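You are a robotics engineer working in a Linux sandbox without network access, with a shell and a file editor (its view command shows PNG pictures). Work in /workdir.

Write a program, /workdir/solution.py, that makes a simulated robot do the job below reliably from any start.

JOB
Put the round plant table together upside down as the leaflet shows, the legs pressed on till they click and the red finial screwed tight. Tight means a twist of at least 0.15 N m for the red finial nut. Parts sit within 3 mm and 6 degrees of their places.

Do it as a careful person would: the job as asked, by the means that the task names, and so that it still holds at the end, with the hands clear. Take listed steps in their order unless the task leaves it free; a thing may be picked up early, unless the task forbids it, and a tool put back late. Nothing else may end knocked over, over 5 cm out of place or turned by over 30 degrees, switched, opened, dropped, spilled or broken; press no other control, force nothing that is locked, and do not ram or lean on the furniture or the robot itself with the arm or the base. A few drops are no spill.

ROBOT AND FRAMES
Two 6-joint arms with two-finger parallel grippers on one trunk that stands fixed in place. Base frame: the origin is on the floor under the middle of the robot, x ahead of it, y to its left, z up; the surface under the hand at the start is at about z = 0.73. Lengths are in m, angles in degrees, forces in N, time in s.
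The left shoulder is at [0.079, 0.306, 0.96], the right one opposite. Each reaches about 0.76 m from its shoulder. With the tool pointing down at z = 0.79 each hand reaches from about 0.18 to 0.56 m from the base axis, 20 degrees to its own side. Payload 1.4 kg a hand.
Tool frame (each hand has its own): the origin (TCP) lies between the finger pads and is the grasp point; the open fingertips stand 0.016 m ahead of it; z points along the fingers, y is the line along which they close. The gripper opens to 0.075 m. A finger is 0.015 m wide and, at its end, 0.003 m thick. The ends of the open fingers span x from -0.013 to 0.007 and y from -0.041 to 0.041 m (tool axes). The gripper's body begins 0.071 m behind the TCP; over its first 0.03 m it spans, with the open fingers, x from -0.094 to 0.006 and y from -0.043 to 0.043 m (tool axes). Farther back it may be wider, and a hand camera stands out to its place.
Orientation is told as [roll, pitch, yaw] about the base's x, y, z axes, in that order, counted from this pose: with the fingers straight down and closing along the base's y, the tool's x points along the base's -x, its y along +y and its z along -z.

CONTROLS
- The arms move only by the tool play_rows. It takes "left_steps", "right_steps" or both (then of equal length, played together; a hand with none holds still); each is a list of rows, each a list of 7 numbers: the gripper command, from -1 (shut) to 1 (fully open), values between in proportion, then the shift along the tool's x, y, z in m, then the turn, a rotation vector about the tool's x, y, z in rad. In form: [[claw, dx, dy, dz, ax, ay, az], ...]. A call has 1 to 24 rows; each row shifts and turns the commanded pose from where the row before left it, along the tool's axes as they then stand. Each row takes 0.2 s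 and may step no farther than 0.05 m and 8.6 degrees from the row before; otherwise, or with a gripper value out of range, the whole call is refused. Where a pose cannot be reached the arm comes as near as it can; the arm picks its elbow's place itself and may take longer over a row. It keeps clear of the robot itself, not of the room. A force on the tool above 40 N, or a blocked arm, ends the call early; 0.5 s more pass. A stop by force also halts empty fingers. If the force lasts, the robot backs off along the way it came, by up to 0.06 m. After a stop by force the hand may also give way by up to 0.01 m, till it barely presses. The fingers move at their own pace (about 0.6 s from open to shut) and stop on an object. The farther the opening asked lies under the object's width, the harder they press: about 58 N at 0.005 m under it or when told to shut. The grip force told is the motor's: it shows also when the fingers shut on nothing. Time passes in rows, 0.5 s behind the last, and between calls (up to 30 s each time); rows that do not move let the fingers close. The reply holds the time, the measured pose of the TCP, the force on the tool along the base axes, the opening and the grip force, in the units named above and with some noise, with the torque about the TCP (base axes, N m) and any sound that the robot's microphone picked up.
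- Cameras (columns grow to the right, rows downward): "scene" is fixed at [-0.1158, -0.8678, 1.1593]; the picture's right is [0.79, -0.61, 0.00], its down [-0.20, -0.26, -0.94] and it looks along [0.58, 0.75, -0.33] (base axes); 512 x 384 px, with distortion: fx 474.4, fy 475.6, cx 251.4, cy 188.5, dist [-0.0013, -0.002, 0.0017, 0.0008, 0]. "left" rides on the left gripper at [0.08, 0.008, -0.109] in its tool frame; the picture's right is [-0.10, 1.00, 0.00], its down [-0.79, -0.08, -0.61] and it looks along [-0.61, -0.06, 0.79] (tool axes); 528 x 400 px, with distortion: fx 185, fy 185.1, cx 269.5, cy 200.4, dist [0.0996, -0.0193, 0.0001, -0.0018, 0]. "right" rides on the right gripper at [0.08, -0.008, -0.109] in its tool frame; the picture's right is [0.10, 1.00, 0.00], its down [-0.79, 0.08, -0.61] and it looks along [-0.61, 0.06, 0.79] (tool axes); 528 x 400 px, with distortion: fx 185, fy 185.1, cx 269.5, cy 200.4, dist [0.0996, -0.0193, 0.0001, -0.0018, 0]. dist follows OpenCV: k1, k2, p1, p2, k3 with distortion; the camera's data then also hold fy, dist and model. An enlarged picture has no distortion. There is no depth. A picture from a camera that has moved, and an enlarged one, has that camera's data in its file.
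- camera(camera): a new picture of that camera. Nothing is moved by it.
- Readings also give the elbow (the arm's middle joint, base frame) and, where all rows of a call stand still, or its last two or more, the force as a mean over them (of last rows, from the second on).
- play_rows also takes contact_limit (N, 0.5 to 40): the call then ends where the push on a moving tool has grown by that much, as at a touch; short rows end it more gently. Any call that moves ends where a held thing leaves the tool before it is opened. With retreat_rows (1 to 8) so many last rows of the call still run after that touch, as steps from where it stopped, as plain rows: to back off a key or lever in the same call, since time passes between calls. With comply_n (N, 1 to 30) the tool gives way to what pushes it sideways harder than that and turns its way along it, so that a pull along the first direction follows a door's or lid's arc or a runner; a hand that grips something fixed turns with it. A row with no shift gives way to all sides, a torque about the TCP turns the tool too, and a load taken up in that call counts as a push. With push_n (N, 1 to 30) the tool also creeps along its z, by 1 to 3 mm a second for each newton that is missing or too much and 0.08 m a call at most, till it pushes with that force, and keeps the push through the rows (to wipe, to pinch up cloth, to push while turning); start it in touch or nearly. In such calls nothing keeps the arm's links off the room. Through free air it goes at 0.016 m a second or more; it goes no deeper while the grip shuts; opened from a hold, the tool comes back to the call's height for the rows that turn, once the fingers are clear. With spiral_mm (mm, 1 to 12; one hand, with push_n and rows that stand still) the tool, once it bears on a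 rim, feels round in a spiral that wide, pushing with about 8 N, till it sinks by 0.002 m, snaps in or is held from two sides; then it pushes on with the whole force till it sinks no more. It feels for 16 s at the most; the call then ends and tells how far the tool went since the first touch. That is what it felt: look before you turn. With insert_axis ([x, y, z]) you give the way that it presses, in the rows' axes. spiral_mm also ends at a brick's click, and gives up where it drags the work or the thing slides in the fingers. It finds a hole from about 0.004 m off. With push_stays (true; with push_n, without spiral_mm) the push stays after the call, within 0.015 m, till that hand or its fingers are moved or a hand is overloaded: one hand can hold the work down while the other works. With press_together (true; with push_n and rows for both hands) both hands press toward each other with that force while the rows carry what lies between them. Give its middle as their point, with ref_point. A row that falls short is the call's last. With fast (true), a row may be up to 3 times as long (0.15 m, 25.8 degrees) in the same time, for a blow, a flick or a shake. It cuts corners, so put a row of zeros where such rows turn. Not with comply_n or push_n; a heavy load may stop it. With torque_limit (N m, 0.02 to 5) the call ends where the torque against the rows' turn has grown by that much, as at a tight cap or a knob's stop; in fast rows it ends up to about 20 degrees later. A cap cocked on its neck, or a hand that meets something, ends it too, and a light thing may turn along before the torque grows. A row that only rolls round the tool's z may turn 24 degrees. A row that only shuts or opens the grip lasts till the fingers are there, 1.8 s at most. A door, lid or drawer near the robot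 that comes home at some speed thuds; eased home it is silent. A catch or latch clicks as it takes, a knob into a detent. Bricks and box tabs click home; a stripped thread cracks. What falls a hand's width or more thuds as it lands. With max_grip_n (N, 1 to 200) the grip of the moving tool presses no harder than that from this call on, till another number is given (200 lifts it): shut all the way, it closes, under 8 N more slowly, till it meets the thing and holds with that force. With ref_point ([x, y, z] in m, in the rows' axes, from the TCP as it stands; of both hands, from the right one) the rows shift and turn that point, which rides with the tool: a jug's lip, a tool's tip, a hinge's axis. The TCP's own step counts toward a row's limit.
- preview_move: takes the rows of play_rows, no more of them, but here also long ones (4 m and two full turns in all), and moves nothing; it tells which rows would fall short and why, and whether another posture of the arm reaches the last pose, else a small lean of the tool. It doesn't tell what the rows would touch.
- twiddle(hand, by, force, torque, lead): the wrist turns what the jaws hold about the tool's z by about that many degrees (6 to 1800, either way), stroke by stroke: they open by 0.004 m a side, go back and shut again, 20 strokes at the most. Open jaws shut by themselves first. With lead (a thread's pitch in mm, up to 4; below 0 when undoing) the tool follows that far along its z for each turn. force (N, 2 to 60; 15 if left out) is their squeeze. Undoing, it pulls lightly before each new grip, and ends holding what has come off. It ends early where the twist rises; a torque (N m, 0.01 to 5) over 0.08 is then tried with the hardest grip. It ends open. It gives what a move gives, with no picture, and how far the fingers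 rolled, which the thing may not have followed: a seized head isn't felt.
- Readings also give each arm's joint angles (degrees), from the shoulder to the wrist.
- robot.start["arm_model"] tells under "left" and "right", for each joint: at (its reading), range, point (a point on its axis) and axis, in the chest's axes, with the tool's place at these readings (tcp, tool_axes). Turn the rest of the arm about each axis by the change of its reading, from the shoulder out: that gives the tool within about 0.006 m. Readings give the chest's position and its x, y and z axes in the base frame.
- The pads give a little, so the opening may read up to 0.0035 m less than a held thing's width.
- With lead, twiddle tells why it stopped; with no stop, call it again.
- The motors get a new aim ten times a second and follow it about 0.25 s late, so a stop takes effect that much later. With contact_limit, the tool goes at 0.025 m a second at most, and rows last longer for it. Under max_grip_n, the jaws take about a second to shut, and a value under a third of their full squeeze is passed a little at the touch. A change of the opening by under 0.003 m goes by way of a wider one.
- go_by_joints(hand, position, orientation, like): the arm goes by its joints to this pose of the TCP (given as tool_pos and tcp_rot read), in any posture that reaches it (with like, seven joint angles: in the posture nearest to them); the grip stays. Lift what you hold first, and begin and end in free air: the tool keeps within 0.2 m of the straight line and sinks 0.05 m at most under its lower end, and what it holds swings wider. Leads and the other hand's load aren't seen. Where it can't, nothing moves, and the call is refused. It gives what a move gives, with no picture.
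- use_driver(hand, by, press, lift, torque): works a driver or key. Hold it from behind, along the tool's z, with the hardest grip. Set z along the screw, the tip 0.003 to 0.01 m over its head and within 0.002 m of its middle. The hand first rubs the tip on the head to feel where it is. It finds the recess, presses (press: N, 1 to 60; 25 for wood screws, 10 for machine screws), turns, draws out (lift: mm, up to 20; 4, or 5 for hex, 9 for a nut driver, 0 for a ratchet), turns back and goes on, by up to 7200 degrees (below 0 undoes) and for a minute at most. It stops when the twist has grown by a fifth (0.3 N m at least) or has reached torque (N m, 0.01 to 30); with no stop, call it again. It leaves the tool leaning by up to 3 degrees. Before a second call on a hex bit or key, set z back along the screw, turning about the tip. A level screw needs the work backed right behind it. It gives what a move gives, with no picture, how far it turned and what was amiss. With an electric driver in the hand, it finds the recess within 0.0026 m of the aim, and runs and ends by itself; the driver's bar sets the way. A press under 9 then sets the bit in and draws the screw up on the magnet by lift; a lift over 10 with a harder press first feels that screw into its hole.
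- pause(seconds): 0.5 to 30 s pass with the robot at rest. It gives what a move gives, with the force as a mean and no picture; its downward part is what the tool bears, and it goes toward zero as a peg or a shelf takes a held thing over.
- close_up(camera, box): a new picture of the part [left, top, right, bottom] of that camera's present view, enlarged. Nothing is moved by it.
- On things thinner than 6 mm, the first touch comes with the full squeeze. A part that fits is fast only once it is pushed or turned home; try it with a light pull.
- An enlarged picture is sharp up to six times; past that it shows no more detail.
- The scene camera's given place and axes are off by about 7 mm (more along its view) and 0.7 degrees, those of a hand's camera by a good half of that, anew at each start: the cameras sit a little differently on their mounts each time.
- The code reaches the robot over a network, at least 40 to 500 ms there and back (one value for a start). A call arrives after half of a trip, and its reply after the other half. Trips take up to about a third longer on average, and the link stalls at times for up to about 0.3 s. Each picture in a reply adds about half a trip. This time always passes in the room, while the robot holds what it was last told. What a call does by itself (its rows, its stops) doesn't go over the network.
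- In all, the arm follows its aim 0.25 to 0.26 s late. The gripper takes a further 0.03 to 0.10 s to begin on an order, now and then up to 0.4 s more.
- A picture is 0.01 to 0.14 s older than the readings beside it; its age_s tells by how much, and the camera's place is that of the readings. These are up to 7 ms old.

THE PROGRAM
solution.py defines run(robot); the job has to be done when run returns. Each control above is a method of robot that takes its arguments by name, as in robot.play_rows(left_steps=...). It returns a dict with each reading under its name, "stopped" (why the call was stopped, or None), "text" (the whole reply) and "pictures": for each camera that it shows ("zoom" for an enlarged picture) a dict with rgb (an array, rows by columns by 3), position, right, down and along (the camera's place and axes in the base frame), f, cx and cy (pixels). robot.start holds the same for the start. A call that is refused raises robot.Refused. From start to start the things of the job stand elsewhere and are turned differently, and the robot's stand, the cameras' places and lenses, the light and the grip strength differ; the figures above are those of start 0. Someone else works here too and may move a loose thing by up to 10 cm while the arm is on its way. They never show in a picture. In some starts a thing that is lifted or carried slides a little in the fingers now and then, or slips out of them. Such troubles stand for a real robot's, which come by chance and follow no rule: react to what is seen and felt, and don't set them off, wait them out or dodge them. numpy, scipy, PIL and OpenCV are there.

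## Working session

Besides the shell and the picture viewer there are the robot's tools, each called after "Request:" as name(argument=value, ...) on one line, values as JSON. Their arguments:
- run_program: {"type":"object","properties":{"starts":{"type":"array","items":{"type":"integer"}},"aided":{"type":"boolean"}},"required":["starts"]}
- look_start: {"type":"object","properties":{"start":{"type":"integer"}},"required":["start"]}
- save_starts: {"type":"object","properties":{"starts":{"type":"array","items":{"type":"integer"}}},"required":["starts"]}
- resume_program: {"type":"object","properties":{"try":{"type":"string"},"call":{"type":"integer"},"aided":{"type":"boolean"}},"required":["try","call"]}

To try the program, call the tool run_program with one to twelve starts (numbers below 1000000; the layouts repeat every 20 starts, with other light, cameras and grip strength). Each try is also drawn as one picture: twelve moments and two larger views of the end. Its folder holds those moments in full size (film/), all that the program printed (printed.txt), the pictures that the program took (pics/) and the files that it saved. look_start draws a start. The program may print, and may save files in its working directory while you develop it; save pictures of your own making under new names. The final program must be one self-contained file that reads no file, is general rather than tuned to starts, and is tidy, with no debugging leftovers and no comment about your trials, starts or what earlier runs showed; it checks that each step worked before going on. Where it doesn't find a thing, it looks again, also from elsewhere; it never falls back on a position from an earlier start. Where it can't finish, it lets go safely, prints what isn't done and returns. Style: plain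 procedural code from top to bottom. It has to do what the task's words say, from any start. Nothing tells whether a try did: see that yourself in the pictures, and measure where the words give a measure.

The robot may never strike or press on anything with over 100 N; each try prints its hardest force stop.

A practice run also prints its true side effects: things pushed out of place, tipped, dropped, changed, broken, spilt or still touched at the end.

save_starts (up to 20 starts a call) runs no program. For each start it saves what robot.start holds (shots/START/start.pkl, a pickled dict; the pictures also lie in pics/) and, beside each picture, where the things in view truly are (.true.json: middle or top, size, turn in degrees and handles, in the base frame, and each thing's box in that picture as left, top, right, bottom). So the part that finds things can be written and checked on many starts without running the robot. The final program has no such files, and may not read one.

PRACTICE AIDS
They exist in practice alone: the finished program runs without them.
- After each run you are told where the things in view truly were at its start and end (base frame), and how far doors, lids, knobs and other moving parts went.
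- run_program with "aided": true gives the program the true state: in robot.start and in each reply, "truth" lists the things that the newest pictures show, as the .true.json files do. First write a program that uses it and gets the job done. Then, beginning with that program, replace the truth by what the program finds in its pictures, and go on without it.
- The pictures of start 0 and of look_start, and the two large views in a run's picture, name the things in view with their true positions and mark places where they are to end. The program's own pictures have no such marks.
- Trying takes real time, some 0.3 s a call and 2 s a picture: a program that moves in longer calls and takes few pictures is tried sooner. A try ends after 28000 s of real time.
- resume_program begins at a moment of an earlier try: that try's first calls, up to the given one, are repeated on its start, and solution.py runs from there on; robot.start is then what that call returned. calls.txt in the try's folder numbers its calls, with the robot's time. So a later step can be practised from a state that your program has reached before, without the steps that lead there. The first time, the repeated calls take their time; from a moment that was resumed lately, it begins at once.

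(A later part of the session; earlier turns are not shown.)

```bash
cd /workdir && cat src/d_arm.py
```

```text
# ----------------------------------------------------------------------------------------------- the arms' model

JOINT_AXES = (2, 1, 1, 1, 2, 0)
LINKS = np.array([(0, 0, 0), (0.02, 0, 0), (0, 0, 0.264), (0.245, 0, 0.06), (0.074, 0, 0), (0, 0, 0)])
TOOL = pose((0.1661, 0, -0.0438), turn(90 * DEG * Y))
LOWEST = np.array([-110, -60, -62, -85, -80, -114]) * DEG
HIGHEST = np.array([110, 114, 78, 85, 80, 114]) * DEG
LEVERS = np.array([0.45, 0.45, 0.4, 0.25, 0.18, 0.1])
FRICTION = np.array([0.2, 0.8, 0.55, 0.5, 0.6, 0.35]) * DEG
JERKS = np.array([0.04, 0.12, 0.15, 0.12, 0.1, 0.08]) * DEG
STIFFNESS = np.array([80.0, 80.0, 80.0, 10.0, 10.0, 10.0])
FULL_OPENING = 0.075

# An arm's errors, six numbers each: joint offsets, sag per N m, backlash, the base's pose, the tool's pose, and a
# rest that holds only near the present posture.
ERROR_GUESS = np.array([[0] * 6, [0, 0.08, 0.18, 0.45, 0.4, 0], [-0.15, -0.05, -0.04, -0.04, -0.08, -0.05],
                        [0] * 6, [0] * 6, [0] * 6]) * DEG
ERROR_SPREAD = np.array([[1.6 * DEG] * 6, np.array([0.01, 0.07, 0.13, 0.25, 0.3, 0.3]) * DEG, [0.05 * DEG] * 6,
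                         [8 * MM] * 3 + [DEG] * 3, [3 * MM] * 3 + [0.5 * DEG] * 3, [0.7 * MM] * 3 + [0.15 * DEG] * 3])


def joint_frames(arm, angles):
    """The frames behind each joint, and the tool's, for any number of postures."""
    frames = [np.broadcast_to(pose(arm['base']), angles.shape[:-1] + (4, 4))]
    for joint, axis in enumerate(JOINT_AXES):
        step = np.tile(pose(LINKS[joint]), angles.shape[:-1] + (1, 1))
        a, b = (axis + 1) % 3, (axis + 2) % 3
        step[..., a, a] = step[..., b, b] = np.cos(angles[..., joint])
        step[..., b, a] = np.sin(angles[..., joint])
        step[..., a, b] = -step[..., b, a]
        frames.append(frames[-1] @ step)
    return frames[1:] + [frames[-1] @ TOOL]


def jacobian(frames, point):
    """How a point on the tool shifts and turns with each joint."""
    axes = np.stack([frame[..., :3, axis] for frame, axis in zip(frames, JOINT_AXES)], -2)
    origins = np.stack([frame[..., :3, 3] for frame in frames[:6]], -2)
    return np.concatenate([np.cross(axes, point[..., None, :] - origins), axes], -1).swapaxes(-1, -2)


def joint_errors(arm, angles):
    frames = joint_frames(arm, angles)
    weights = [(1, LINKS[2] / 2, 13.0), (2, LINKS[3] / 2, 9.0), (3, LINKS[4] * 0.7, 4.5), (4, 0.06 * X, 10.0)]
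    torque = sum(-weight * jacobian(frames, (frames[link] @ [*at, 1])[..., :3])[..., 2, :] * (np.arange(6) <= link)
                 for link, at, weight in weights)
    return arm['errors'][0] + arm['errors'][1] * torque + arm['errors'][2] * arm['lash']


def mountings(arm):
    """The true poses of an arm's base and tool, each counted from where the readings have it."""
    pivot = pose(arm['base'] + [0.3, 0, -0.15])
    return nudged(pivot, arm['errors'][3]) @ inverse(pivot), nudged(np.eye(4), arm['errors'][4] + arm['errors'][5])


def hand_pose(arm, angles=None):
    """Where the hand truly is at these joint readings."""
    angles = arm['angles'] if angles is None else angles
    base, tool = mountings(arm)
    return base @ joint_frames(arm, angles + joint_errors(arm, angles))[-1] @ tool


def posture_for(arm, T):
    """The joint readings that truly bring the hand to T (one pose or many); NaN where it is too far."""
    base, tool = mountings(arm)
    wrist = inverse(base) @ T @ inverse(TOOL @ tool)
    x, y, z = np.moveaxis(wrist[..., :3, 3] - arm['base'], -1, 0)
    heading = np.arctan2(y, x)
    cos, sin = np.cos(heading)[..., None], np.sin(heading)[..., None]
    ahead, aside = cos * wrist[..., 0, :3] + sin * wrist[..., 1, :3], cos * wrist[..., 1, :3] - sin * wrist[..., 0, :3]
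    pitch = np.arctan2(-wrist[..., 2, 0], ahead[..., 0])
    out, up = np.hypot(x, y) - LINKS[1, 0] - LINKS[4, 0] * np.cos(pitch), z + LINKS[4, 0] * np.sin(pitch)
    upper, fore, span = LINKS[2, 2], length(LINKS[3]), np.hypot(out, up)
    cosine = (upper ** 2 + span ** 2 - fore ** 2) / (2 * upper * span)
    shoulder = np.pi / 2 - np.arctan2(up, out) - np.arccos(np.where(np.abs(cosine) < 1, cosine, np.nan))
    slope = np.arctan2(LINKS[3, 2], LINKS[3, 0]) - np.arctan2(up - upper * np.cos(shoulder),
                                                              out - upper * np.sin(shoulder))
    angles = np.stack([heading, shoulder, slope - shoulder, pitch - slope, np.arcsin(np.clip(aside[..., 0], -1, 1)),
                       np.arctan2(-aside[..., 2], aside[..., 1])], -1)
    return angles - joint_errors(arm, angles - arm['errors'][0])


def room_in_joints(angles):
    """How far postures are from the nearest joint limit; below zero beyond it."""
    return np.nan_to_num(np.minimum(angles - LOWEST, HIGHEST - angles), nan=-1.0).min(-1)


def error_rates(arm):
    """How the hand's true pose changes with each of the arm's errors."""
    here, steps = hand_pose(arm), np.eye(36).reshape(36, 6, 6) * 0.002
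    return np.column_stack([twist_between(here, hand_pose(dict(arm, errors=arm['errors'] + step))) / 0.002
                            for step in steps])


def learn_errors(arm, rates, T, won):
    """Takes it into the arm's calibration that a picture, with the information won, put the hand at T."""
    before = rates @ arm['doubt'] @ rates.T
    gain = arm['doubt'] @ rates.T @ np.linalg.inv(before)
    for _ in range(2):
        arm['errors'] = arm['errors'] + (gain @ twist_between(hand_pose(arm), T)).reshape(6, 6)
    doubt = arm['doubt'] - gain @ (before - np.linalg.inv(np.linalg.inv(before) + won)) @ gain.T
    arm['doubt'] = (doubt + doubt.T) / 2


def fade_rest(arm, kept):
    """Forgets a share of that part of the calibration which holds only for one posture."""
    arm['errors'][5] *= kept
    arm['doubt'][30:] *= kept
    arm['doubt'][:, 30:] *= kept
    arm['doubt'][30:, 30:] += (1 - kept ** 2) * np.diag(ERROR_SPREAD[5] ** 2)


def read_arm(arm, reply):
    """Takes over an arm's readings; its joint angles are refined by the tool's pose, which is told more finely."""
    name = arm['name']
    roll, pitch, yaw = np.array(reply[name + '_tcp_rot']) * DEG
    arm['read'] = pose(reply[name + '_tool_pos'], turn(yaw * Z) @ turn(pitch * Y) @ turn(roll * X) @ turn(np.pi * Y))
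    angles = (np.delete(reply[name + '_joint angles'], 2) - [0, 0, 90, 0, 90, 0]) * arm['signs'] * DEG
    frames = joint_frames(arm, angles)
    scale = np.repeat([12.0, 1.0], 3)
    rates = jacobian(frames, frames[-1][:3, 3]) * scale[:, None]
    angles += np.linalg.solve(rates.T @ rates + np.eye(6), rates.T @ (scale * twist_between(frames[-1], arm['read'])))
    moved = angles - arm.get('angles', angles)
    arm['lash'] = np.clip(arm['lash'] + moved / (0.15 * DEG), -1, 1)
    fade_rest(arm, np.exp(-length(moved) / 0.4))
    arm.update(angles=angles, moved=moved, opening=reply[name + '_opening'], squeeze=reply[name + '_grip_force'],
               force=np.array(reply.get(name + '_mean force', reply[name + '_wrist_force'])))


def make_arm(start, name):
    side = 1 if name == 'left' else -1
    base = np.array([*start['arm_model'][name]['point'][0][:2], 0]) + start['chest position']
    arm = dict(name=name, side=side, base=base, signs=np.array([-side, 1, 1, 1, side, -side]), lash=np.zeros(6),
               errors=ERROR_GUESS.copy(), doubt=np.diag(ERROR_SPREAD.ravel() ** 2), claw=1.0, held=None,
               leads=np.array([-FRICTION, FRICTION]))
    read_arm(arm, start)
    arm.update(aim=arm['angles'], mount=inverse(arm['read']) @ make_view(start['pictures'][name])['T'])
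    learn_errors(arm, error_rates(arm), arm['read'], spread(5 * MM, 5 * DEG))
    return arm


# ------------------------------------------------------------------------------------------- keeping clear of things

def other_arm(world, arm):
    return world['arms'][HANDS[arm['name'] == 'left']]


LIMBS = [lathe('hand', [(36, -30), (36, 295)]), hull('hand', [(x, y, z + x / 4) for x in (-35, 280) for y in (-36, 36)
                                                              for z in (-36, 50)]),
         box('hand', (0, 105), (-36, 36), (-32, 95))]


def arm_bodies(arm, angles=None):
    """An arm as an obstacle, with its hand, its camera and what it holds."""
    angles = arm['angles'] if angles is None else angles
    T, frames = hand_pose(arm, angles), joint_frames(arm, angles)
    bodies = hand_bodies(T, arm['opening']) + [dict(solids=CAMERA_BOOM, T=T @ pose(arm['side'] * 8 * MM * Y))]
    bodies += [dict(solids=[limb], T=frame) for limb, frame in zip(LIMBS, frames[1:4])]
    return bodies + ([dict(arm['held'], T=T @ arm['grip'])] if arm['held'] else [])


def resting_parts(world):
    return [part for part in world['parts'] if not any(arm['held'] is part for arm in world['arms'].values())]


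def without(bodies, *left_out):
    return [body for body in bodies if not any(body is other for other in left_out)]


def scenery(world):
    return [world['board'], world['top']] + world['fixtures'] + resting_parts(world)


def obstacles(world, arm):
    return scenery(world) + world['unknown'] + [dict(body, berth=0.02) for body in arm_bodies(other_arm(world, arm))]


def distances(bodies, points, floor=BENCH_Z):
    """The distance of each point from the bench and from the bodies less their berth, up to 0.07 m."""
    flat = points.reshape(-1, 3)
    least = np.minimum(flat[:, 2] - floor, 0.07)
    for body in bodies:
        middles = np.array([solid['middle'] for solid in body['solids']])
        reach = max(length(solid['middle'] - middles.mean(0)) + solid['reach'] for solid in body['solids'])
        near = np.flatnonzero(length(flat - apply(body['T'], middles.mean(0))) < reach + 0.07)
        local = apply(inverse(body['T']), flat[near])
        for solid in body['solids'] if len(near) else []:
            close = np.abs(local[:, 2] - solid['middle'][2]) < solid['reach'] + 0.03
            found = solid_distance(solid, local[close]) - body.get('berth', 0)
            least[near[close]] = np.minimum(least[near[close]], found)
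    return least.reshape(points.shape[:-1])


def hand_points(arm, opening):
    fingers = [FINGER_POINTS[side] + side * opening / 2 * Y for side in (-1, 1)]
    return np.vstack(fingers + [PALM_POINTS, BOOM_POINTS + arm['side'] * 8 * MM * Y])


def carried_points(arm):
    """The hand as it is now, with what it holds, in the tool's frame."""
    held = [apply(arm['grip'], POINTS[arm['held']['kind']])] if arm['held'] else []
    return np.vstack([hand_points(arm, arm['opening'])] + held)


def spread_out(poses, points):
    return points @ poses[:, :3, :3].swapaxes(1, 2) + poses[:, None, :3, 3]


def clearance(arm, postures, points, bodies):
    """For each posture, how far the tool's points, the wrist and the forearm stay from the bodies."""
    frames = joint_frames(arm, postures)
    bones = np.concatenate([spread_out(frames[2], np.linspace(0.3, 1, 5)[:, None] * LINKS[3]),
                            spread_out(frames[3], np.array([(0.074, 0, 0.06), (0.04, 0, 0.04)]))], 1)
    found = distances(bodies, np.concatenate([bones, spread_out(hand_pose(arm, postures), points)], 1))
    return np.minimum(found[:, :bones.shape[1]].min(1) - 0.038, found.min(1))


def between(start, goal, step):
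    count = max(2, int(length((goal - start) * LEVERS) / step) + 2)
    return start + np.linspace(0, 1, count)[:, None] * (goal - start)


def find_path(world, arm, goal):
    """Postures that lead to the goal well clear of everything: the shortest way through ever wider samples."""
    start, points, bodies = arm['angles'], carried_points(arm), obstacles(world, arm)
    ends = np.array([start, goal])
    at_ends = clearance(arm, ends, points, bodies)

    def free(postures, margin):
        away = length((postures[:, None] - ends) * LEVERS)
        needed = np.minimum(margin, (at_ends - 1.5 * MM + 0.1 * away).min(1))
        return clearance(arm, postures, points, bodies) >= needed

    random = np.random.default_rng(0)
    for count, scatter, margin in ((0, 0, 0.018), (40, 0.04, 0.018), (60, 0.09, 0.016), (100, 0.16, 0.010)):
        samples = start + random.uniform(-0.2, 1.2, (count, 1)).clip(0, 1) * (goal - start)
        samples += (random.normal(size=(count, 6)) * [0.6, 1, 1, 0.5, 0.3, 0.3] - [0, 0.8, 0.5, 0, 0, 0]) * scatter / LEVERS
        nodes = np.vstack([ends, samples.clip(LOWEST, HIGHEST)])
        nodes = nodes[free(nodes, margin)]
        costs, cleared = length((nodes[:, None] - nodes) * LEVERS) + 0.02, set()
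        for _ in range(count + 1):
            total, previous = dijkstra(costs, indices=1, return_predecessors=True)
            if np.isinf(total[0]):
                break
            way = [0]
            while way[-1] != 1:
                way.append(previous[way[-1]])
            for a, b in zip(way, way[1:]):
                if (a, b) not in cleared and not free(between(nodes[a], nodes[b], 0.015), margin).all():
                    costs[a, b] = costs[b, a] = np.inf
                    break
                cleared.add((a, b))
            else:
                return list(nodes[way[1:]])
    raise Setback('no clear way for the %s arm' % arm['name'])


# ------------------------------------------------------------------------------------------------ moving the arms

def take_reply(world, reply):
    for arm in world['arms'].values():
        read_arm(arm, reply)
    world['heard'] += reply['text']
    return reply


def reset_aim(world, arm):
    """Makes the arm's commanded pose known, by ordering it to where it stands."""
    R = arm['read'][:3, :3] @ turn(np.pi * Y)
    angles = np.array([np.arctan2(R[2, 1], R[2, 2]), -np.arcsin(R[2, 0]), np.arctan2(R[1, 0], R[0, 0])]) / DEG
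    like = np.insert(arm['angles'] * arm['signs'] / DEG + [0, 0, 90, 0, 90, 0], 2, 0)
    arm['aim'] = arm['angles']
    take_reply(world, world['robot'].go_by_joints(hand=arm['name'], position=arm['read'][:3, 3].tolist(),
                                                  orientation=angles.tolist(), like=like.tolist()))


def play(world, arm, aims, opening=None, pace=0.04, **options):
    """Leads the motors' aim through these postures, at up to pace metres a row."""
    if opening is not None:
        arm['claw'] = float(np.clip(2 * opening / FULL_OPENING - 1, -1, 1))
    steps = []
    for start, goal in zip([arm['aim'], *aims], aims):
        fine = joint_frames(arm, start + np.linspace(0, 1, 9)[:, None] * (goal - start))[-1]
        twists = np.array([twist_between(a, b) for a, b in zip(fine, fine[1:])])
        count = 1 + int(8 * max(length(twists[:, :3]).max(), length(twists[:, 3:]).max() * 0.31) / pace)
        steps += [start + (goal - start) * (k + 1) / count for k in range(count)]
    for first in range(0, len(steps), 24):
        batch = steps[first:first + 24]
        poses = joint_frames(arm, np.array([arm['aim'], *batch]))[-1]
        rows = [[arm['claw'], *twist_between(np.eye(4), step).tolist()] for step in inverse(poses[:-1]) @ poses[1:]]
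        reply = take_reply(world, world['robot'].play_rows(**{arm['name'] + '_steps': rows}, **options))
        arm['aim'] = batch[-1]
        if reply['stopped']:
            reset_aim(world, arm)
        if arm['held'] and arm['opening'] < 4 * MM:
            lost, arm['held'] = arm['held'], None
            forget(world, lost)
            raise Setback('the %s slipped out of the fingers' % lost['kind'])
        if reply['stopped']:
            raise Stop('the %s arm was %s' % (arm['name'], reply['stopped']))


def led_aims(arm, postures):
    """Aims for going through these postures: they lead each joint by what its friction holds back."""
    aims, lead = [], 0.7 * (arm['aim'] - arm['angles']).clip(*arm['leads']) + 0.3 * arm['leads'].mean(0)
    for start, goal in zip([arm['angles'], *postures], postures):
        lead = np.where(np.abs(goal - start) > 0.02 * DEG, np.where(goal > start, arm['leads'][1], arm['leads'][0]), lead)
        aims.append(goal + lead)
    return np.array(aims)


def follow(world, arm, postures, opening=None, pace=0.04):
    """Moves through these postures in free air, and learns by how much the aim has to lead each joint either way."""
    play(world, arm, led_aims(arm, postures), opening, pace)
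    lead = (arm['aim'] - arm['angles']).clip(-2 * FRICTION, 2 * FRICTION)
    for row, way in enumerate((-1, 1)):
        tried = way * lead > np.minimum(way * arm['leads'][row] - 0.01 * DEG, np.where(way * arm['moved'] > 0.1 * DEG, 0, 1))
        arm['leads'][row] += 0.5 * tried * (lead - arm['leads'][row])


def travel(world, arm, goal, opening=None):
    follow(world, arm, find_path(world, arm, goal) + [goal], opening)


def reach(arm, T):
    posture = posture_for(arm, T)
    if room_in_joints(posture) < -0.5 * DEG:
        raise Setback('out of the %s arm\'s reach' % arm['name'])
    return posture


def glide(world, arm, T, opening=None, pace=0.015):
    """Moves the hand along a straight line."""
    start = hand_pose(arm)
    twist = twist_between(start, T)
    shares = [*np.linspace(0, 1, 2 + int(length(twist[:3]) / 0.02))[1:], 1]
    follow(world, arm, [reach(arm, nudged(start, share * twist)) for share in shares], opening, pace)


def home_in(world, arm, T, points, tolerance_mm, steps, way=-Z):
    """Inches the hand towards T till these points of the tool are within the tolerance (across a way down, in height).

    A joint never moves without a little jerk, so each step moves only the joints that are worth it.
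    """
    across, height = np.array(tolerance_mm) * MM
    scale = np.diag([1 / across, 1 / across, 1 / height]) @ (np.eye(3) + np.outer(way + Z, Z))

    def miss(angles):
        hand = hand_pose(arm, angles)
        off = (apply(T, points) - apply(hand, points)) @ scale.T / np.sqrt(len(points))
        return np.concatenate([off.ravel(), twist_between(hand, T)[3:] * 0.02 / across])

    for step in range(steps + 1):
        now = miss(arm['angles'])
        note('  home', step, apply(hand_pose(arm), points[0]) - apply(T, points[0]), length(now), (arm['angles'] - posture_for(arm, T))[None] / DEG)  # DEV
        if length(now) < 1 or step == steps:
            return length(now)
        rates = np.column_stack([now - miss(arm['angles'] + 0.001 * joint) for joint in np.eye(6)]) / 0.001
        moves = [np.linalg.pinv(rates * used) @ now * used for used in itertools.product((0, 1), repeat=6) if any(used)]
        move = min(moves, key=lambda move: np.sum((now - rates @ move) ** 2) + np.sum((rates * JERKS * (move != 0)) ** 2))
        follow(world, arm, [arm['angles'] + move])


def bear(world, arm, postures, forces, point, pace=0.02, **options):
    """Moves through the postures while a point of the tool bears on what it touches with these forces.

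    The joints are springs, so a force is had by leading the aim beyond the posture.
    """
    frames = joint_frames(arm, np.array(postures))
    rates = jacobian(frames, spread_out(frames[-1], point[None])[:, 0])[:, :3]
    torques = np.einsum('ni,nij->nj', np.broadcast_to(forces, (len(postures), 3)), rates)
    play(world, arm, led_aims(arm, postures) + torques / STIFFNESS, pace=pace, **options)


def ease(world, arm):
    """Takes the load off the joints."""
    play(world, arm, [arm['angles'] + arm['leads'].mean(0)], pace=0.02)


def set_fingers(world, arm, opening):
    play(world, arm, [arm['aim']], opening)
```

```bash
cd /workdir && cat src/e_look.py src/f_find.py
```

```text
# -------------------------------------------------------------------------------------- finding the board and hands

def place_view(world, view):
    """Sets a view's camera where it truly is, and notes the hands that may hide things in it."""
    arm = world['arms'].get(view['camera'])
    if arm:
        T = hand_pose(arm)
        own = hand_bodies(T, arm['opening']) + ([dict(arm['held'], T=T @ arm['grip'])] if arm['held'] else [])
        view.update(T=T @ arm['mount'], hands=own + arm_bodies(other_arm(world, arm)))
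    else:
        view.update(T=world['scene'], hands=[body for arm in world['arms'].values() for body in arm_bodies(arm)])
    return view


def look(world, camera, points=None):
    """A new picture; with points, enlarged to just show them."""
    whole = place_view(world, dict(world['lenses'][camera]))
    if points is None:
        picture = world['robot'].camera(camera=camera)['pictures'][camera]
    else:
        pixels = project(whole, points).clip(0, whole['size'])
        least = max(1 / 6, resolution(whole, points).mean() / 3)
        half = whole['size'] * np.clip((np.ptp(pixels, axis=0) + 16) / whole['size'], least, 1).max() / 2
        middle = np.clip((pixels.min(0) + pixels.max(0)) / 2, half, whole['size'] - half)
        frame = [int(round(edge)) for edge in (*(middle - half), *(middle + half))]
        picture = world['robot'].close_up(camera=camera, box=frame)['pictures']['zoom']
    return place_view(world, dict(make_view(picture), camera=camera))


def search_steps(reach):
    """Ever shorter reaches (px) for a fit whose first guess may be off by this much."""
    reaches = [float(np.clip(reach, 4, 70))]
    while reaches[-1] > 3:
        reaches.append(max(3.0, reaches[-1] / 2.3))
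    return reaches


def landmarks(world):
    return [world['board'], world['top']] + [part for part in resting_parts(world) if 'place' in part]


def fit_camera(world, views, T, information, reach, start=None):
    """Where the frame T, on which the views' camera rides, truly is, judged by the board and what is built on it."""
    known = landmarks(world)
    fit = fit_pose(views, known, without(scenery(world), *known), T, information, search_steps(reach), start)
    return dict(fit, T=nudged(T @ inverse(fit['T']) @ T, np.zeros(6)))


def locate_hand(world, arm, views):
    """Corrects the arm's calibration by pictures of its camera, and the pictures' poses with it."""
    T, rates, random = hand_pose(arm), error_rates(arm), np.random.default_rng(0)
    doubt = rates @ arm['doubt'] @ rates.T
    sway = np.sqrt(np.diag(doubt)[3:].max() + np.diag(doubt)[:3].max() / 0.2 ** 2)
    for widening in (1, 1.5, 1.5, 2, 2, 2, 2, 2, 3, 3) if sway > 1.2 * DEG else (1, 3):
        start = nudged(T, random.multivariate_normal(np.zeros(6), doubt * (widening - 1) * 2))
        reach = 3 * sway * np.sqrt(widening) * max(view['f'][0] for view in views)
        fit = fit_camera(world, views, T, np.linalg.inv(doubt) / widening ** 2, reach, start)
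        note('locate', arm['name'], twist_between(T, fit['T']), fit['share'], fit['count'], sway / DEG)  # DEV
        if fit['share'] > np.interp(sway / DEG, (0.6, 1.5), (0.58, 0.74)) and fit['count'] > 40:
            arm['doubt'][30:, 30:] += (widening ** 2 - 1) * np.diag(ERROR_SPREAD[5] ** 2)
            learn_errors(arm, rates, fit['T'], fit['won'])
            for view in views:
                place_view(world, view)
            return True
    return False


def locate_top(world, view):
    """Follows the table's top, which has some play between its chocks, with all that is built on it."""
    built = landmarks(world)[1:]
    fit = fit_pose([view], built, without(scenery(world), *built), world['top']['T'],
                   spread((MM, MM, 0.01 * MM), (0.01 * DEG, 0.01 * DEG, 1.5 * DEG)),
                   search_steps(3 * resolution(view, world['top']['T'][:3, 3])))
    note('top', twist_between(world['top']['T'], fit['T']), twist_between(world['board']['T'], fit['T']), fit['share'], fit['count'])  # DEV
    if fit['share'] > 0.6 and fit['count'] > 40:
        set_top(world, fit['T'])


def set_top(world, T):
    world['top']['T'] = level_pose(T, BENCH_Z + BOARD_HEIGHT)
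    for part in landmarks(world)[2:]:
        part['T'] = world['top']['T'] @ part['place']


def fit_mount(arm, view):
    """Learns from a picture of the open fingers how the camera sits on the hand."""
    T = view['T'] @ inverse(arm['mount'])
    roots = project(view, apply(T, [0.0065, 0, -0.042]))
    fit = fit_pose([dict(view, size=np.minimum(view['size'], [np.inf, roots[1]]), hands=[])],
                   hand_bodies(T, FULL_OPENING)[:2], [], T, spread(4 * MM, 0.4 * DEG), search_steps(0.09 * view['f'][0]))
    note('mount', arm['name'], twist_between(np.eye(4), inverse(T) @ fit['T']), fit['share'])  # DEV
    if fit['share'] > 0.7:
        arm['mount'] = inverse(fit['T']) @ view['T']
    return fit['share'] > 0.7


def find_board(world, view):
    """Finds the felt board with the round top on it in a view, and returns the camera's pose in the board's frame."""
    cell = 0.01
    xs, ys = np.meshgrid(np.arange(-0.3, 1.2, cell), np.arange(-1.2, 1.2, cell), indexing='ij')
    pixels = project(view, np.stack([xs, ys, np.full_like(xs, BENCH_Z + BOARD_HEIGHT)], -1))
    colours = sample(view, pixels)
    coolness = ((colours @ [-1, 0.5, 0.5] / (colours.sum(-1) + 30)).clip(-0.08, 0.01) + 0.035) * in_frame(view, pixels)
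    offsets = np.stack(np.meshgrid(*[np.arange(-48, 49) * cell] * 2, [0], indexing='ij'), -1)[:, :, 0]
    guesses = []
    for yaw in np.arange(-90, 90, 3) * DEG:
        beyond = (np.abs(offsets @ turn(yaw * Z))[..., :2] - [0.15, 0.4]).max(-1)
        felt = (beyond < 0) & (length(offsets) > 0.12)
        wood = ~felt & (beyond < 0.05)
        match = cv2.filter2D(coolness, -1, felt / felt.sum() - wood / wood.sum(), borderType=cv2.BORDER_CONSTANT)
        guesses.append((match.max(), xs.flat[match.argmax()], ys.flat[match.argmax()], yaw))
    fits = []
    for (_, x, y, yaw), flip in itertools.product(sorted(guesses)[-3:], (0, np.pi)):
        set_board(world, pose((x, y, BENCH_Z), turn((yaw + flip) * Z)))
        fit = fit_camera(world, [view], view['T'], spread(0.03, 2 * DEG), 0.03 * view['f'][0])
        fits.append(dict(fit, T=inverse(world['board']['T']) @ fit['T']))
    best = max(fits, key=lambda fit: fit['share'])
    return best['T'] if best['share'] > 0.55 and best['count'] > 60 else None


def set_board(world, T):
    world['board'], world['top'] = make_body('board', T), make_body('top', shifted(T, BOARD_HEIGHT * Z))


def level_pose(T, height):
    return pose((*T[:2, 3], height), turn(np.arctan2(T[1, 0], T[0, 0]) * Z))


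def make_world(robot):
    start = robot.start
    lenses = {name: dict(make_view(picture), camera=name) for name, picture in start['pictures'].items()}
    return dict(robot=robot, arms={name: make_arm(start, name) for name in HANDS}, lenses=lenses, parts=[], heard='',
                gains={}, views=[], unknown=[], random=np.random.default_rng(0),
                scene=lenses['scene']['T'], fixtures=[dict(solids=STAND, T=np.eye(4), berth=8 * MM)])


def get_bearings(world):
    """Finds the board and the true poses of the three cameras."""
    camera = find_board(world, place_view(world, dict(world['lenses']['scene'])))
    board = level_pose(world['scene'] @ inverse(camera), BENCH_Z)
    set_board(world, board)
    offsets = []
    for arm in world['arms'].values():
        fit_mount(arm, place_view(world, dict(world['lenses'][arm['name']])))
        if hasattr(world['robot'], 'camera'):  # DEV
            fit_mount(arm, look(world, arm['name'], apply(hand_pose(arm), [(0.007, -0.06, -0.04), (0.007, 0.06, -0.04), (0.01, 0, 0.02)])))
        kept = dict(errors=arm['errors'].copy(), doubt=arm['doubt'].copy())
        if locate_hand(world, arm, [place_view(world, dict(world['lenses'][arm['name']]))]):
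            offsets.append(twist_between(hand_pose(arm), arm['read'])[:3] * [1, 1, 0])
        arm.update(kept)
    set_board(world, shifted(board, np.mean(offsets or [0], 0)))
    world['scene'] = world['board']['T'] @ camera
    views = [place_view(world, dict(lens)) for lens in world['lenses'].values()]
    views = [view for view in views if view['camera'] == 'scene' or locate_hand(world, world['arms'][view['camera']], [view])]
    for view in views:
        colour_balance(world, view)
    find_leaflet(world, views)
    world['views'] = views


# -------------------------------------------------------------------------------------------- finding the loose parts

# Each material's colours lie on a line from its darkest to its brightest shade. An end of it is given as the logs of
# brightness, of red over green and of green over blue, where the table's top has TOP_COLOUR; the last number is the scatter.
TONES = dict(bench=((4.2, 0.225, 0.235), (5.5, 0.145, 0.155), 0.018), felt=((3.8, 0.03, 0.02), (5.3, 0, 0), 0.025),
             hand=((2.6, 0.125, 0.07), (5.6, 0.06, 0), 0.03), pine=((3.8, 0.3, 0.46), (5.4, 0.185, 0.225), 0.027),
             beech=((4.3, 0.31, 0.31), (5.4, 0.2, 0.17), 0.02), cherry=((4.0, 0.52, 0.46), (5.3, 0.34, 0.23), 0.038),
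             walnut=((3.0, 0.45, 0.36), (4.85, 0.175, 0.05), 0.037), red=((3.1, 0.98, 0.39), (4.9, 0.66, 0.14), 0.07))
TOP_COLOUR = np.array([209, 167, 135])

AREA = np.array([(-0.25, -0.54), (0.39, 0.58)])
LOOSE = spread((6 * MM, 6 * MM, 3 * MM), (7 * DEG, 7 * DEG, 10 * DEG))
STANDING = spread((6 * MM, 6 * MM, 1 * MM), (DEG, DEG, 10 * DEG))


def colour_balance(world, view):
    """The gains that take out a camera's brightness and colour cast, learnt when it first sees the table's top."""
    if view['camera'] not in world['gains']:
        rings = ring(np.array([[0.03], [0.07], [0.1]]), 0.016, np.arange(0, 360, 12) * DEG)
        points = apply(world['top']['T'], rings.reshape(-1, 3))
        points = points[in_sight(view, points, scenery(world))]
        if len(points) < 30:
            return world['gains'].get('scene', np.ones(3))
        world['gains'][view['camera']] = TOP_COLOUR / np.median(sample(view, project(view, points)[None])[0], axis=0)
    return world['gains'][view['camera']]


def material_maps(world, view):
    """For each material, a map from -1 to 1 of whether a pixel shows it; 0 where the robot or the leaflet is."""
    if 'maps' not in view:
        logs = np.log(cv2.GaussianBlur(view['rgb'], (0, 0), 0.7) * np.float32(colour_balance(world, view)) + 8)
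        level, likely = logs.mean(-1), {}
        for name, (dark, bright, scatter) in TONES.items():
            nearest = level.clip(dark[0], bright[0])
            a, b = (logs[..., k - 1] - logs[..., k] - dark[k] - (nearest - dark[0]) / (bright[0] - dark[0])
                    * (bright[k] - dark[k]) for k in (1, 2))
            variance = scatter ** 2 + 1.5 * np.exp(-2 * level)
            squares = ((a + b) ** 2 / 6 + (a - b) ** 2) / variance + ((level - nearest) / 0.1) ** 2
            likely[name] = (1 + squares / 8) ** -5 / variance
        pixels = np.stack(np.meshgrid(*[np.arange(1.5, size, 4) for size in view['size']]), -1)
        eye, rays = view['T'][:3, 3], pixel_rays(view, pixels)
        clear = cast(view['hands'] + world['fixtures'], eye, rays.reshape(-1, 3))[3].reshape(pixels.shape[:2]) < 0
        lands = eye + rays * ((eye[2] - BENCH_Z - 0.02) / np.maximum(-rays[..., 2:], 0.01))
        beyond = np.any(np.abs(apply(inverse(world['board']['T']), lands)[..., :2] - AREA.mean(0)) > np.ptp(AREA, axis=0) / 2, -1)
        clear, beyond = (cv2.resize(np.float32(mask), level.shape[::-1]) for mask in (clear, beyond))
        view['maps'] = {name: (2 * likely[name] / (sum(likely.values()) + 0.3) - 1) * clear
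                        for name in set(MATERIALS.values())}
        # The floor has the colour of walnut: patches that lie mostly beyond the work area tell nothing.
        _, patches = cv2.connectedComponents(np.uint8(view['maps']['walnut'] > 0))
        floor = np.bincount(patches.ravel(), beyond.ravel()) > 0.5 * np.bincount(patches.ravel())
        view['maps']['walnut'][floor[patches] & (patches > 0)] = 0
    return view['maps']


def unexplained(world, view, material, bodies):
    """A view's map of a material, blank where these bodies account for it or may hide it."""
    shown = material_maps(world, view)[material].copy()
    for body in bodies:
        alike = MATERIALS.get(body['kind'], 'beech') == material
        if alike or body is not world['top']:
            outline = cv2.convexHull(project(view, points_of(body)).clip(-999, 1999).round().astype(np.int32))
            covered = cv2.dilate(cv2.fillConvexPoly(np.zeros(shown.shape, np.uint8), outline, 1), np.ones((3, 3)))
            shown[(covered > 0) & ((shown < 0) | alike)] = 0
    return shown


def read_map(view, shown, pixels):
    columns, rows = np.moveaxis(pixels.round().clip(0, view['size'] - 1).astype(int), -1, 0)
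    return shown[rows, columns] * in_frame(view, pixels)


def ground_under(world, points):
    """The points, set down on the bench, the board or the table's top."""
    local = apply(inverse(world['board']['T']), points)[..., :2]
    heights = BENCH_Z + BOARD_HEIGHT * np.all(np.abs(local) < (0.15, 0.4), -1) + 16 * MM * (length(local) < 0.115)
    return points * [1, 1, 0] + heights[..., None] * Z


def bench_grid(world, spacing):
    """Points on the board and on the bench round it."""
    grid = np.meshgrid(np.arange(*AREA[:, 0], spacing), np.arange(*AREA[:, 1], spacing), [0])
    return ground_under(world, apply(world['board']['T'], np.stack(grid, -1).reshape(-1, 3)))


def shown_area(view, T, kind):
    """About how large a part looks from a camera, in square metres, for one pose or many."""
    size = np.ptp(POINTS[kind], axis=0)
    way = unit(np.einsum('...ji,...j->...i', T[..., :3, :3], T[..., :3, 3] - view['T'][:3, 3]))
    if kind in ROUND:
        way = np.stack([length(way[..., :2]), 0 * way[..., 1], 0.8 * way[..., 2]], -1)
    return np.abs(way) @ (size.prod() / size)


def colour_gain(views, maps, kind, poses, count=40):
    """For each pose of a part, how much of its colour it would explain in the views, less where it is not shown."""
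    few = POINTS[kind][np.random.default_rng(0).permutation(len(POINTS[kind]))[:count]]
    points = spread_out(poses, MIDDLES[kind] + (0.75 if kind in ('nut', 'foot') else 0.92) * (few - MIDDLES[kind]))
    return sum(np.maximum(read_map(view, shown, project(view, points)).mean(1), -0.5) * shown_area(view, poses, kind)
               * np.minimum(resolution(view, poses[:, :3, 3]), 1.0) for view, shown in zip(views, maps))


def propose_poses(world, views, maps, kind, up):
    """Poses in which a part, resting with this axis up, would cover its own colour in the views."""
    flat, grid = resting_pose(kind, up, 0), bench_grid(world, 5 * MM)
    count = 1 if kind in ROUND and up[2] else int(length(apply(flat, POINTS[kind])[:, :2]).max() / 0.0025)
    yaws = np.arange(count * (2 if kind == 'leg' and not up[2] else 1)) * np.pi / count
    if MATERIALS[kind] == 'cherry' or kind == 'rail' and not up[0]:
        grid = np.vstack([grid, grid + 7 * MM * Z])
    middles = grid + apply(flat, MIDDLES[kind])
    shown = [read_map(view, cv2.dilate(shown, np.ones((3, 3))), project(view, middles)) for view, shown in zip(views, maps)]
    spots = grid[np.sum(shown, 0) > 0.3]
    poses = np.tile(np.array([pose(rotation=turn(yaw * Z)) @ flat for yaw in yaws]), (len(spots), 1, 1))
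    poses[:, :3, 3] += np.repeat(spots, len(yaws), 0)
    for probes, kept in ((8, 5000), (40, 1200)):
        gain = colour_gain(views, maps, kind, poses, probes)
        poses = poses[np.argsort(-gain)[:min(kept, np.sum(gain > 0))]]
    return poses


def hole_support(views, part, others):
    """Above zero where the holes that should show in this pose do look dark, below zero where they don't."""
    total, angles = 0.0, np.linspace(0, 2 * np.pi, 12, endpoint=False)
    for view, solid in itertools.product(views, part['solids']):
        if solid['paint'] == PAINT['hole']:
            rings = apply(part['T'], solid['middle'] + ring(solid['radii'][1] * np.array([[0.55], [1.5]]), 0.0, angles))
            pixels, eye = project(view, rings), view['T'][:3, 3]
            _, _, paint, owner = cast([part] + others + view['hands'], eye, unit(rings[0] - eye))
            if np.all((paint == PAINT['hole']) & (owner == 0) & in_frame(view, pixels)):
                inside, around = np.median(sample(view, pixels).mean(-1), axis=1) + 5
                width = length(pixels[1] - pixels[1].mean(0)).min()
                total += np.clip((np.log(around / inside) - 0.13) / 0.1, -1, 1) * np.clip((width - 1.5) / 3, 0, 1)
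    return total


def judge(world, views, part, others):
    """Marks a fitted part: how much of it is in sight, whether its colour fills it, and ends at its outline."""
    material, middle = MATERIALS[part['kind']], middle_of(part)
    inner, filled, spilt = middle + 0.85 * (points_of(part) - middle), [[0]], [[0]]
    for view in views:
        filled.append(read_map(view, material_maps(world, view)[material], project(view, inner[in_sight(view, inner, others)])))
        edges = visible_edges(view, [part], others + view['hands'], 4)
        shown = unexplained(world, view, material, [body for body in others if body.get('kind') in POINTS])
        own = np.isin(edges['paint'], [solid['paint'] for solid in part['solids']]) @ [1, -1]
        beside = edges['pixels'] + own[:, None] * edges['normals'] * (2 + 2 * resolution(view, middle))
        spilt.append(read_map(view, shown, beside[own != 0]) > 0.3)
    part.update(seen=max(map(len, filled)) / len(inner), colour=np.concatenate(filled).mean(),
                spill=np.concatenate(spilt).mean(), holes=hole_support(views, part, others))
    part['merit'] = part['share'] + 0.3 * part['colour'] - part['spill'] + 0.15 * part['holes']
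    coloured = part['colour'] > 0 or material == 'beech' and part['share'] > 0.72 and part['count'] > 60
    part['good'] = part['share'] - part['spill'] > 0.55 and part['count'] > 6 and coloured and part['seen'] > 0.5
    return part


def fit_part(world, views, part, information, reach, others):
    """A copy of the part with its pose fitted to the views, from within reach (m) of where it is thought to be."""
    centre = pose(MIDDLES[part['kind']])
    views = [view for view in views if in_frame(view, project(view, points_of(part))).any()]
    steps = search_steps(reach / MM * max([resolution(view, middle_of(part)) for view in views], default=0))
    fit = fit_pose(views, [part], others, part['T'] @ centre, information, steps[:1] + steps)
    return judge(world, views, make_body(part['kind'], fit['T'] @ inverse(centre), share=fit['share'], count=fit['count'],
                                         information=information + fit['won']), others)


def freedom(part):
    """How well the pose of a resting part is known from a rough guess: a tall one cannot lean."""
    return STANDING if np.ptp(points_of(part)[:, 2]) > 0.08 else LOOSE


def missing_kinds(world):
    return [kind for kind, count in KIT.items() if sum(part['kind'] == kind for part in world['parts']) < count]


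def find_parts(world, views):
    """Adds those missing parts that the views show, the plainest first."""
    for at in LEG_PEGS:
        guess = make_body('leg', world['board']['T'] @ pose(np.array([*at, 9]) * MM))
        if 'leg' in missing_kinds(world) and distances(resting_parts(world), middle_of(guess)) > 0.013:
            fit = fit_part(world, views, guess, spread(2 * MM, DEG), 0.004, scenery(world))
            note('peg', *[fit[k] for k in ('good', 'share', 'count', 'colour', 'spill', 'seen')])  # DEV
            world['parts'] += [fit] * int(fit['good'])
    for material in sorted({MATERIALS[kind] for kind in missing_kinds(world)}):
        maps = [unexplained(world, view, material, resting_parts(world) + [world['top']]) for view in views]
        groups = [dict(kind=kind, poses=propose_poses(world, views, maps, kind, up))
                  for kind in missing_kinds(world) if MATERIALS[kind] == material
                  for up in UPS[kind][:dict(rail=3, nut=1, foot=1).get(kind, 2)]]
        for _ in range(20):
            for group in groups:
                group['gain'] = colour_gain(views, maps, group['kind'], group['poses'])
                group['middles'] = spread_out(group['poses'], MIDDLES[group['kind']][None])[:, 0]
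            groups = [group for group in groups if group['kind'] in missing_kinds(world)
                      and np.any(group['gain'] > 0.07 * np.sort(np.ptp(POINTS[group['kind']], axis=0))[1:].prod())]
            if not groups:
                break
            first = max(groups, key=lambda group: group['gain'].max())
            spot, fits = first['middles'][first['gain'].argmax()], []
            for group in groups:
                gain = group['gain'] * (length(group['middles'] - spot) < 0.02) / first['gain'].max()
                if gain.max() > 0.7:
                    guess = make_body(group['kind'], group['poses'][gain.argmax()])
                    fits.append(fit_part(world, views, guess, freedom(guess), 0.007, scenery(world)))
                    group['poses'] = group['poses'][length(group['middles'] - spot) > 0.012]
            best = max(fits, key=lambda fit: fit['good'] + fit['merit'])
            note('find', best['kind'], best['T'], *[best[k] for k in ('good', 'share', 'count', 'colour', 'spill', 'seen', 'holes')])  # DEV
            if best['good']:
                world['parts'].append(best)
                maps = [unexplained(world, view, material, resting_parts(world) + [world['top']]) for view in views]


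def find_leaflet(world, views):
    """Notes the leaflet on its easel behind the board as an obstacle; unseen, it is taken to stand at the board."""
    fits = []
    for y, x in itertools.product((0, -0.06, 0.06, -0.13, 0.13), (0.22, 0.18, 0.27)):
        T = world['board']['T'] @ pose((x, y, 0))
        fits.append(fit_pose(views, [dict(solids=LEAFLET, T=T)], scenery(world), T,
                             spread((0.03, 0.03, 0.001), (0.002, 0.002, 6 * DEG)), [24, 12, 6, 3]))
        if fits[-1]['share'] > 0.75:
            break
    best = max(fits, key=lambda fit: fit['share'])
    note('leaflet', inverse(world['board']['T']) @ best['T'], best['share'], len(fits))  # DEV
    T = best['T'] if best['share'] > 0.4 else world['board']['T'] @ pose(0.19 * X)
    world['fixtures'].append(dict(solids=EASEL, T=T, berth=2 * MM))


def sight_quality(eyes, points):
    """From 0 to 1, how well a hand's camera tells what lies at the points: near and from above is best."""
    rays = points - eyes
    return np.clip(0.3 / length(rays), 0, 1) ** 2 * np.clip(0.3 - unit(rays)[..., 2], 0, 1)


def vantage(world, arm, points, worth):
    """The posture in which the arm's camera sees the points best, and its worth: worth(qualities) rates a view."""
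    postures = world['random'].uniform((-90, -35, -50, 65, -45, -90), (90, 65, 55, 135, 45, 90), (3000, 6)) * DEG
    postures[:, 3] -= postures[:, 1] + postures[:, 2]
    postures = postures[room_in_joints(postures) > 3 * DEG]
    postures = postures[hand_pose(arm, postures)[:, 2, 3] > BENCH_Z + (0.2 if 'leg' in missing_kinds(world) else 0.1)]
    cameras = hand_pose(arm, postures) @ arm['mount']
    right, down, along = np.moveaxis(spread_out(inverse(cameras), points), -1, 0)
    framed = (np.abs(right) < along) & (down > -0.8 * along) & (down < np.clip(np.abs(right) - 0.4 * along, -0.2 * along, 0.2 * along))
    qualities = framed * (along > 0.1) * sight_quality(cameras[:, None, :3, 3], points)
    ease = 1 - 0.25 * length((postures - arm['angles']) * LEVERS)
    best = np.argsort(-worth(qualities) * ease)[:150]
    best = best[clearance(arm, postures[best], carried_points(arm), obstacles(world, arm)) > 0.02][:12]
    for k in best:
        rays = points - cameras[k, :3, 3]
        qualities[k] *= cast(without(obstacles(world, arm), *world['unknown']), cameras[k, :3, 3], unit(rays))[0] > length(rays) - 0.03
    return max(((worth(qualities[k]) * ease[k], postures[k]) for k in best), key=lambda pair: pair[0], default=(0, None))
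```

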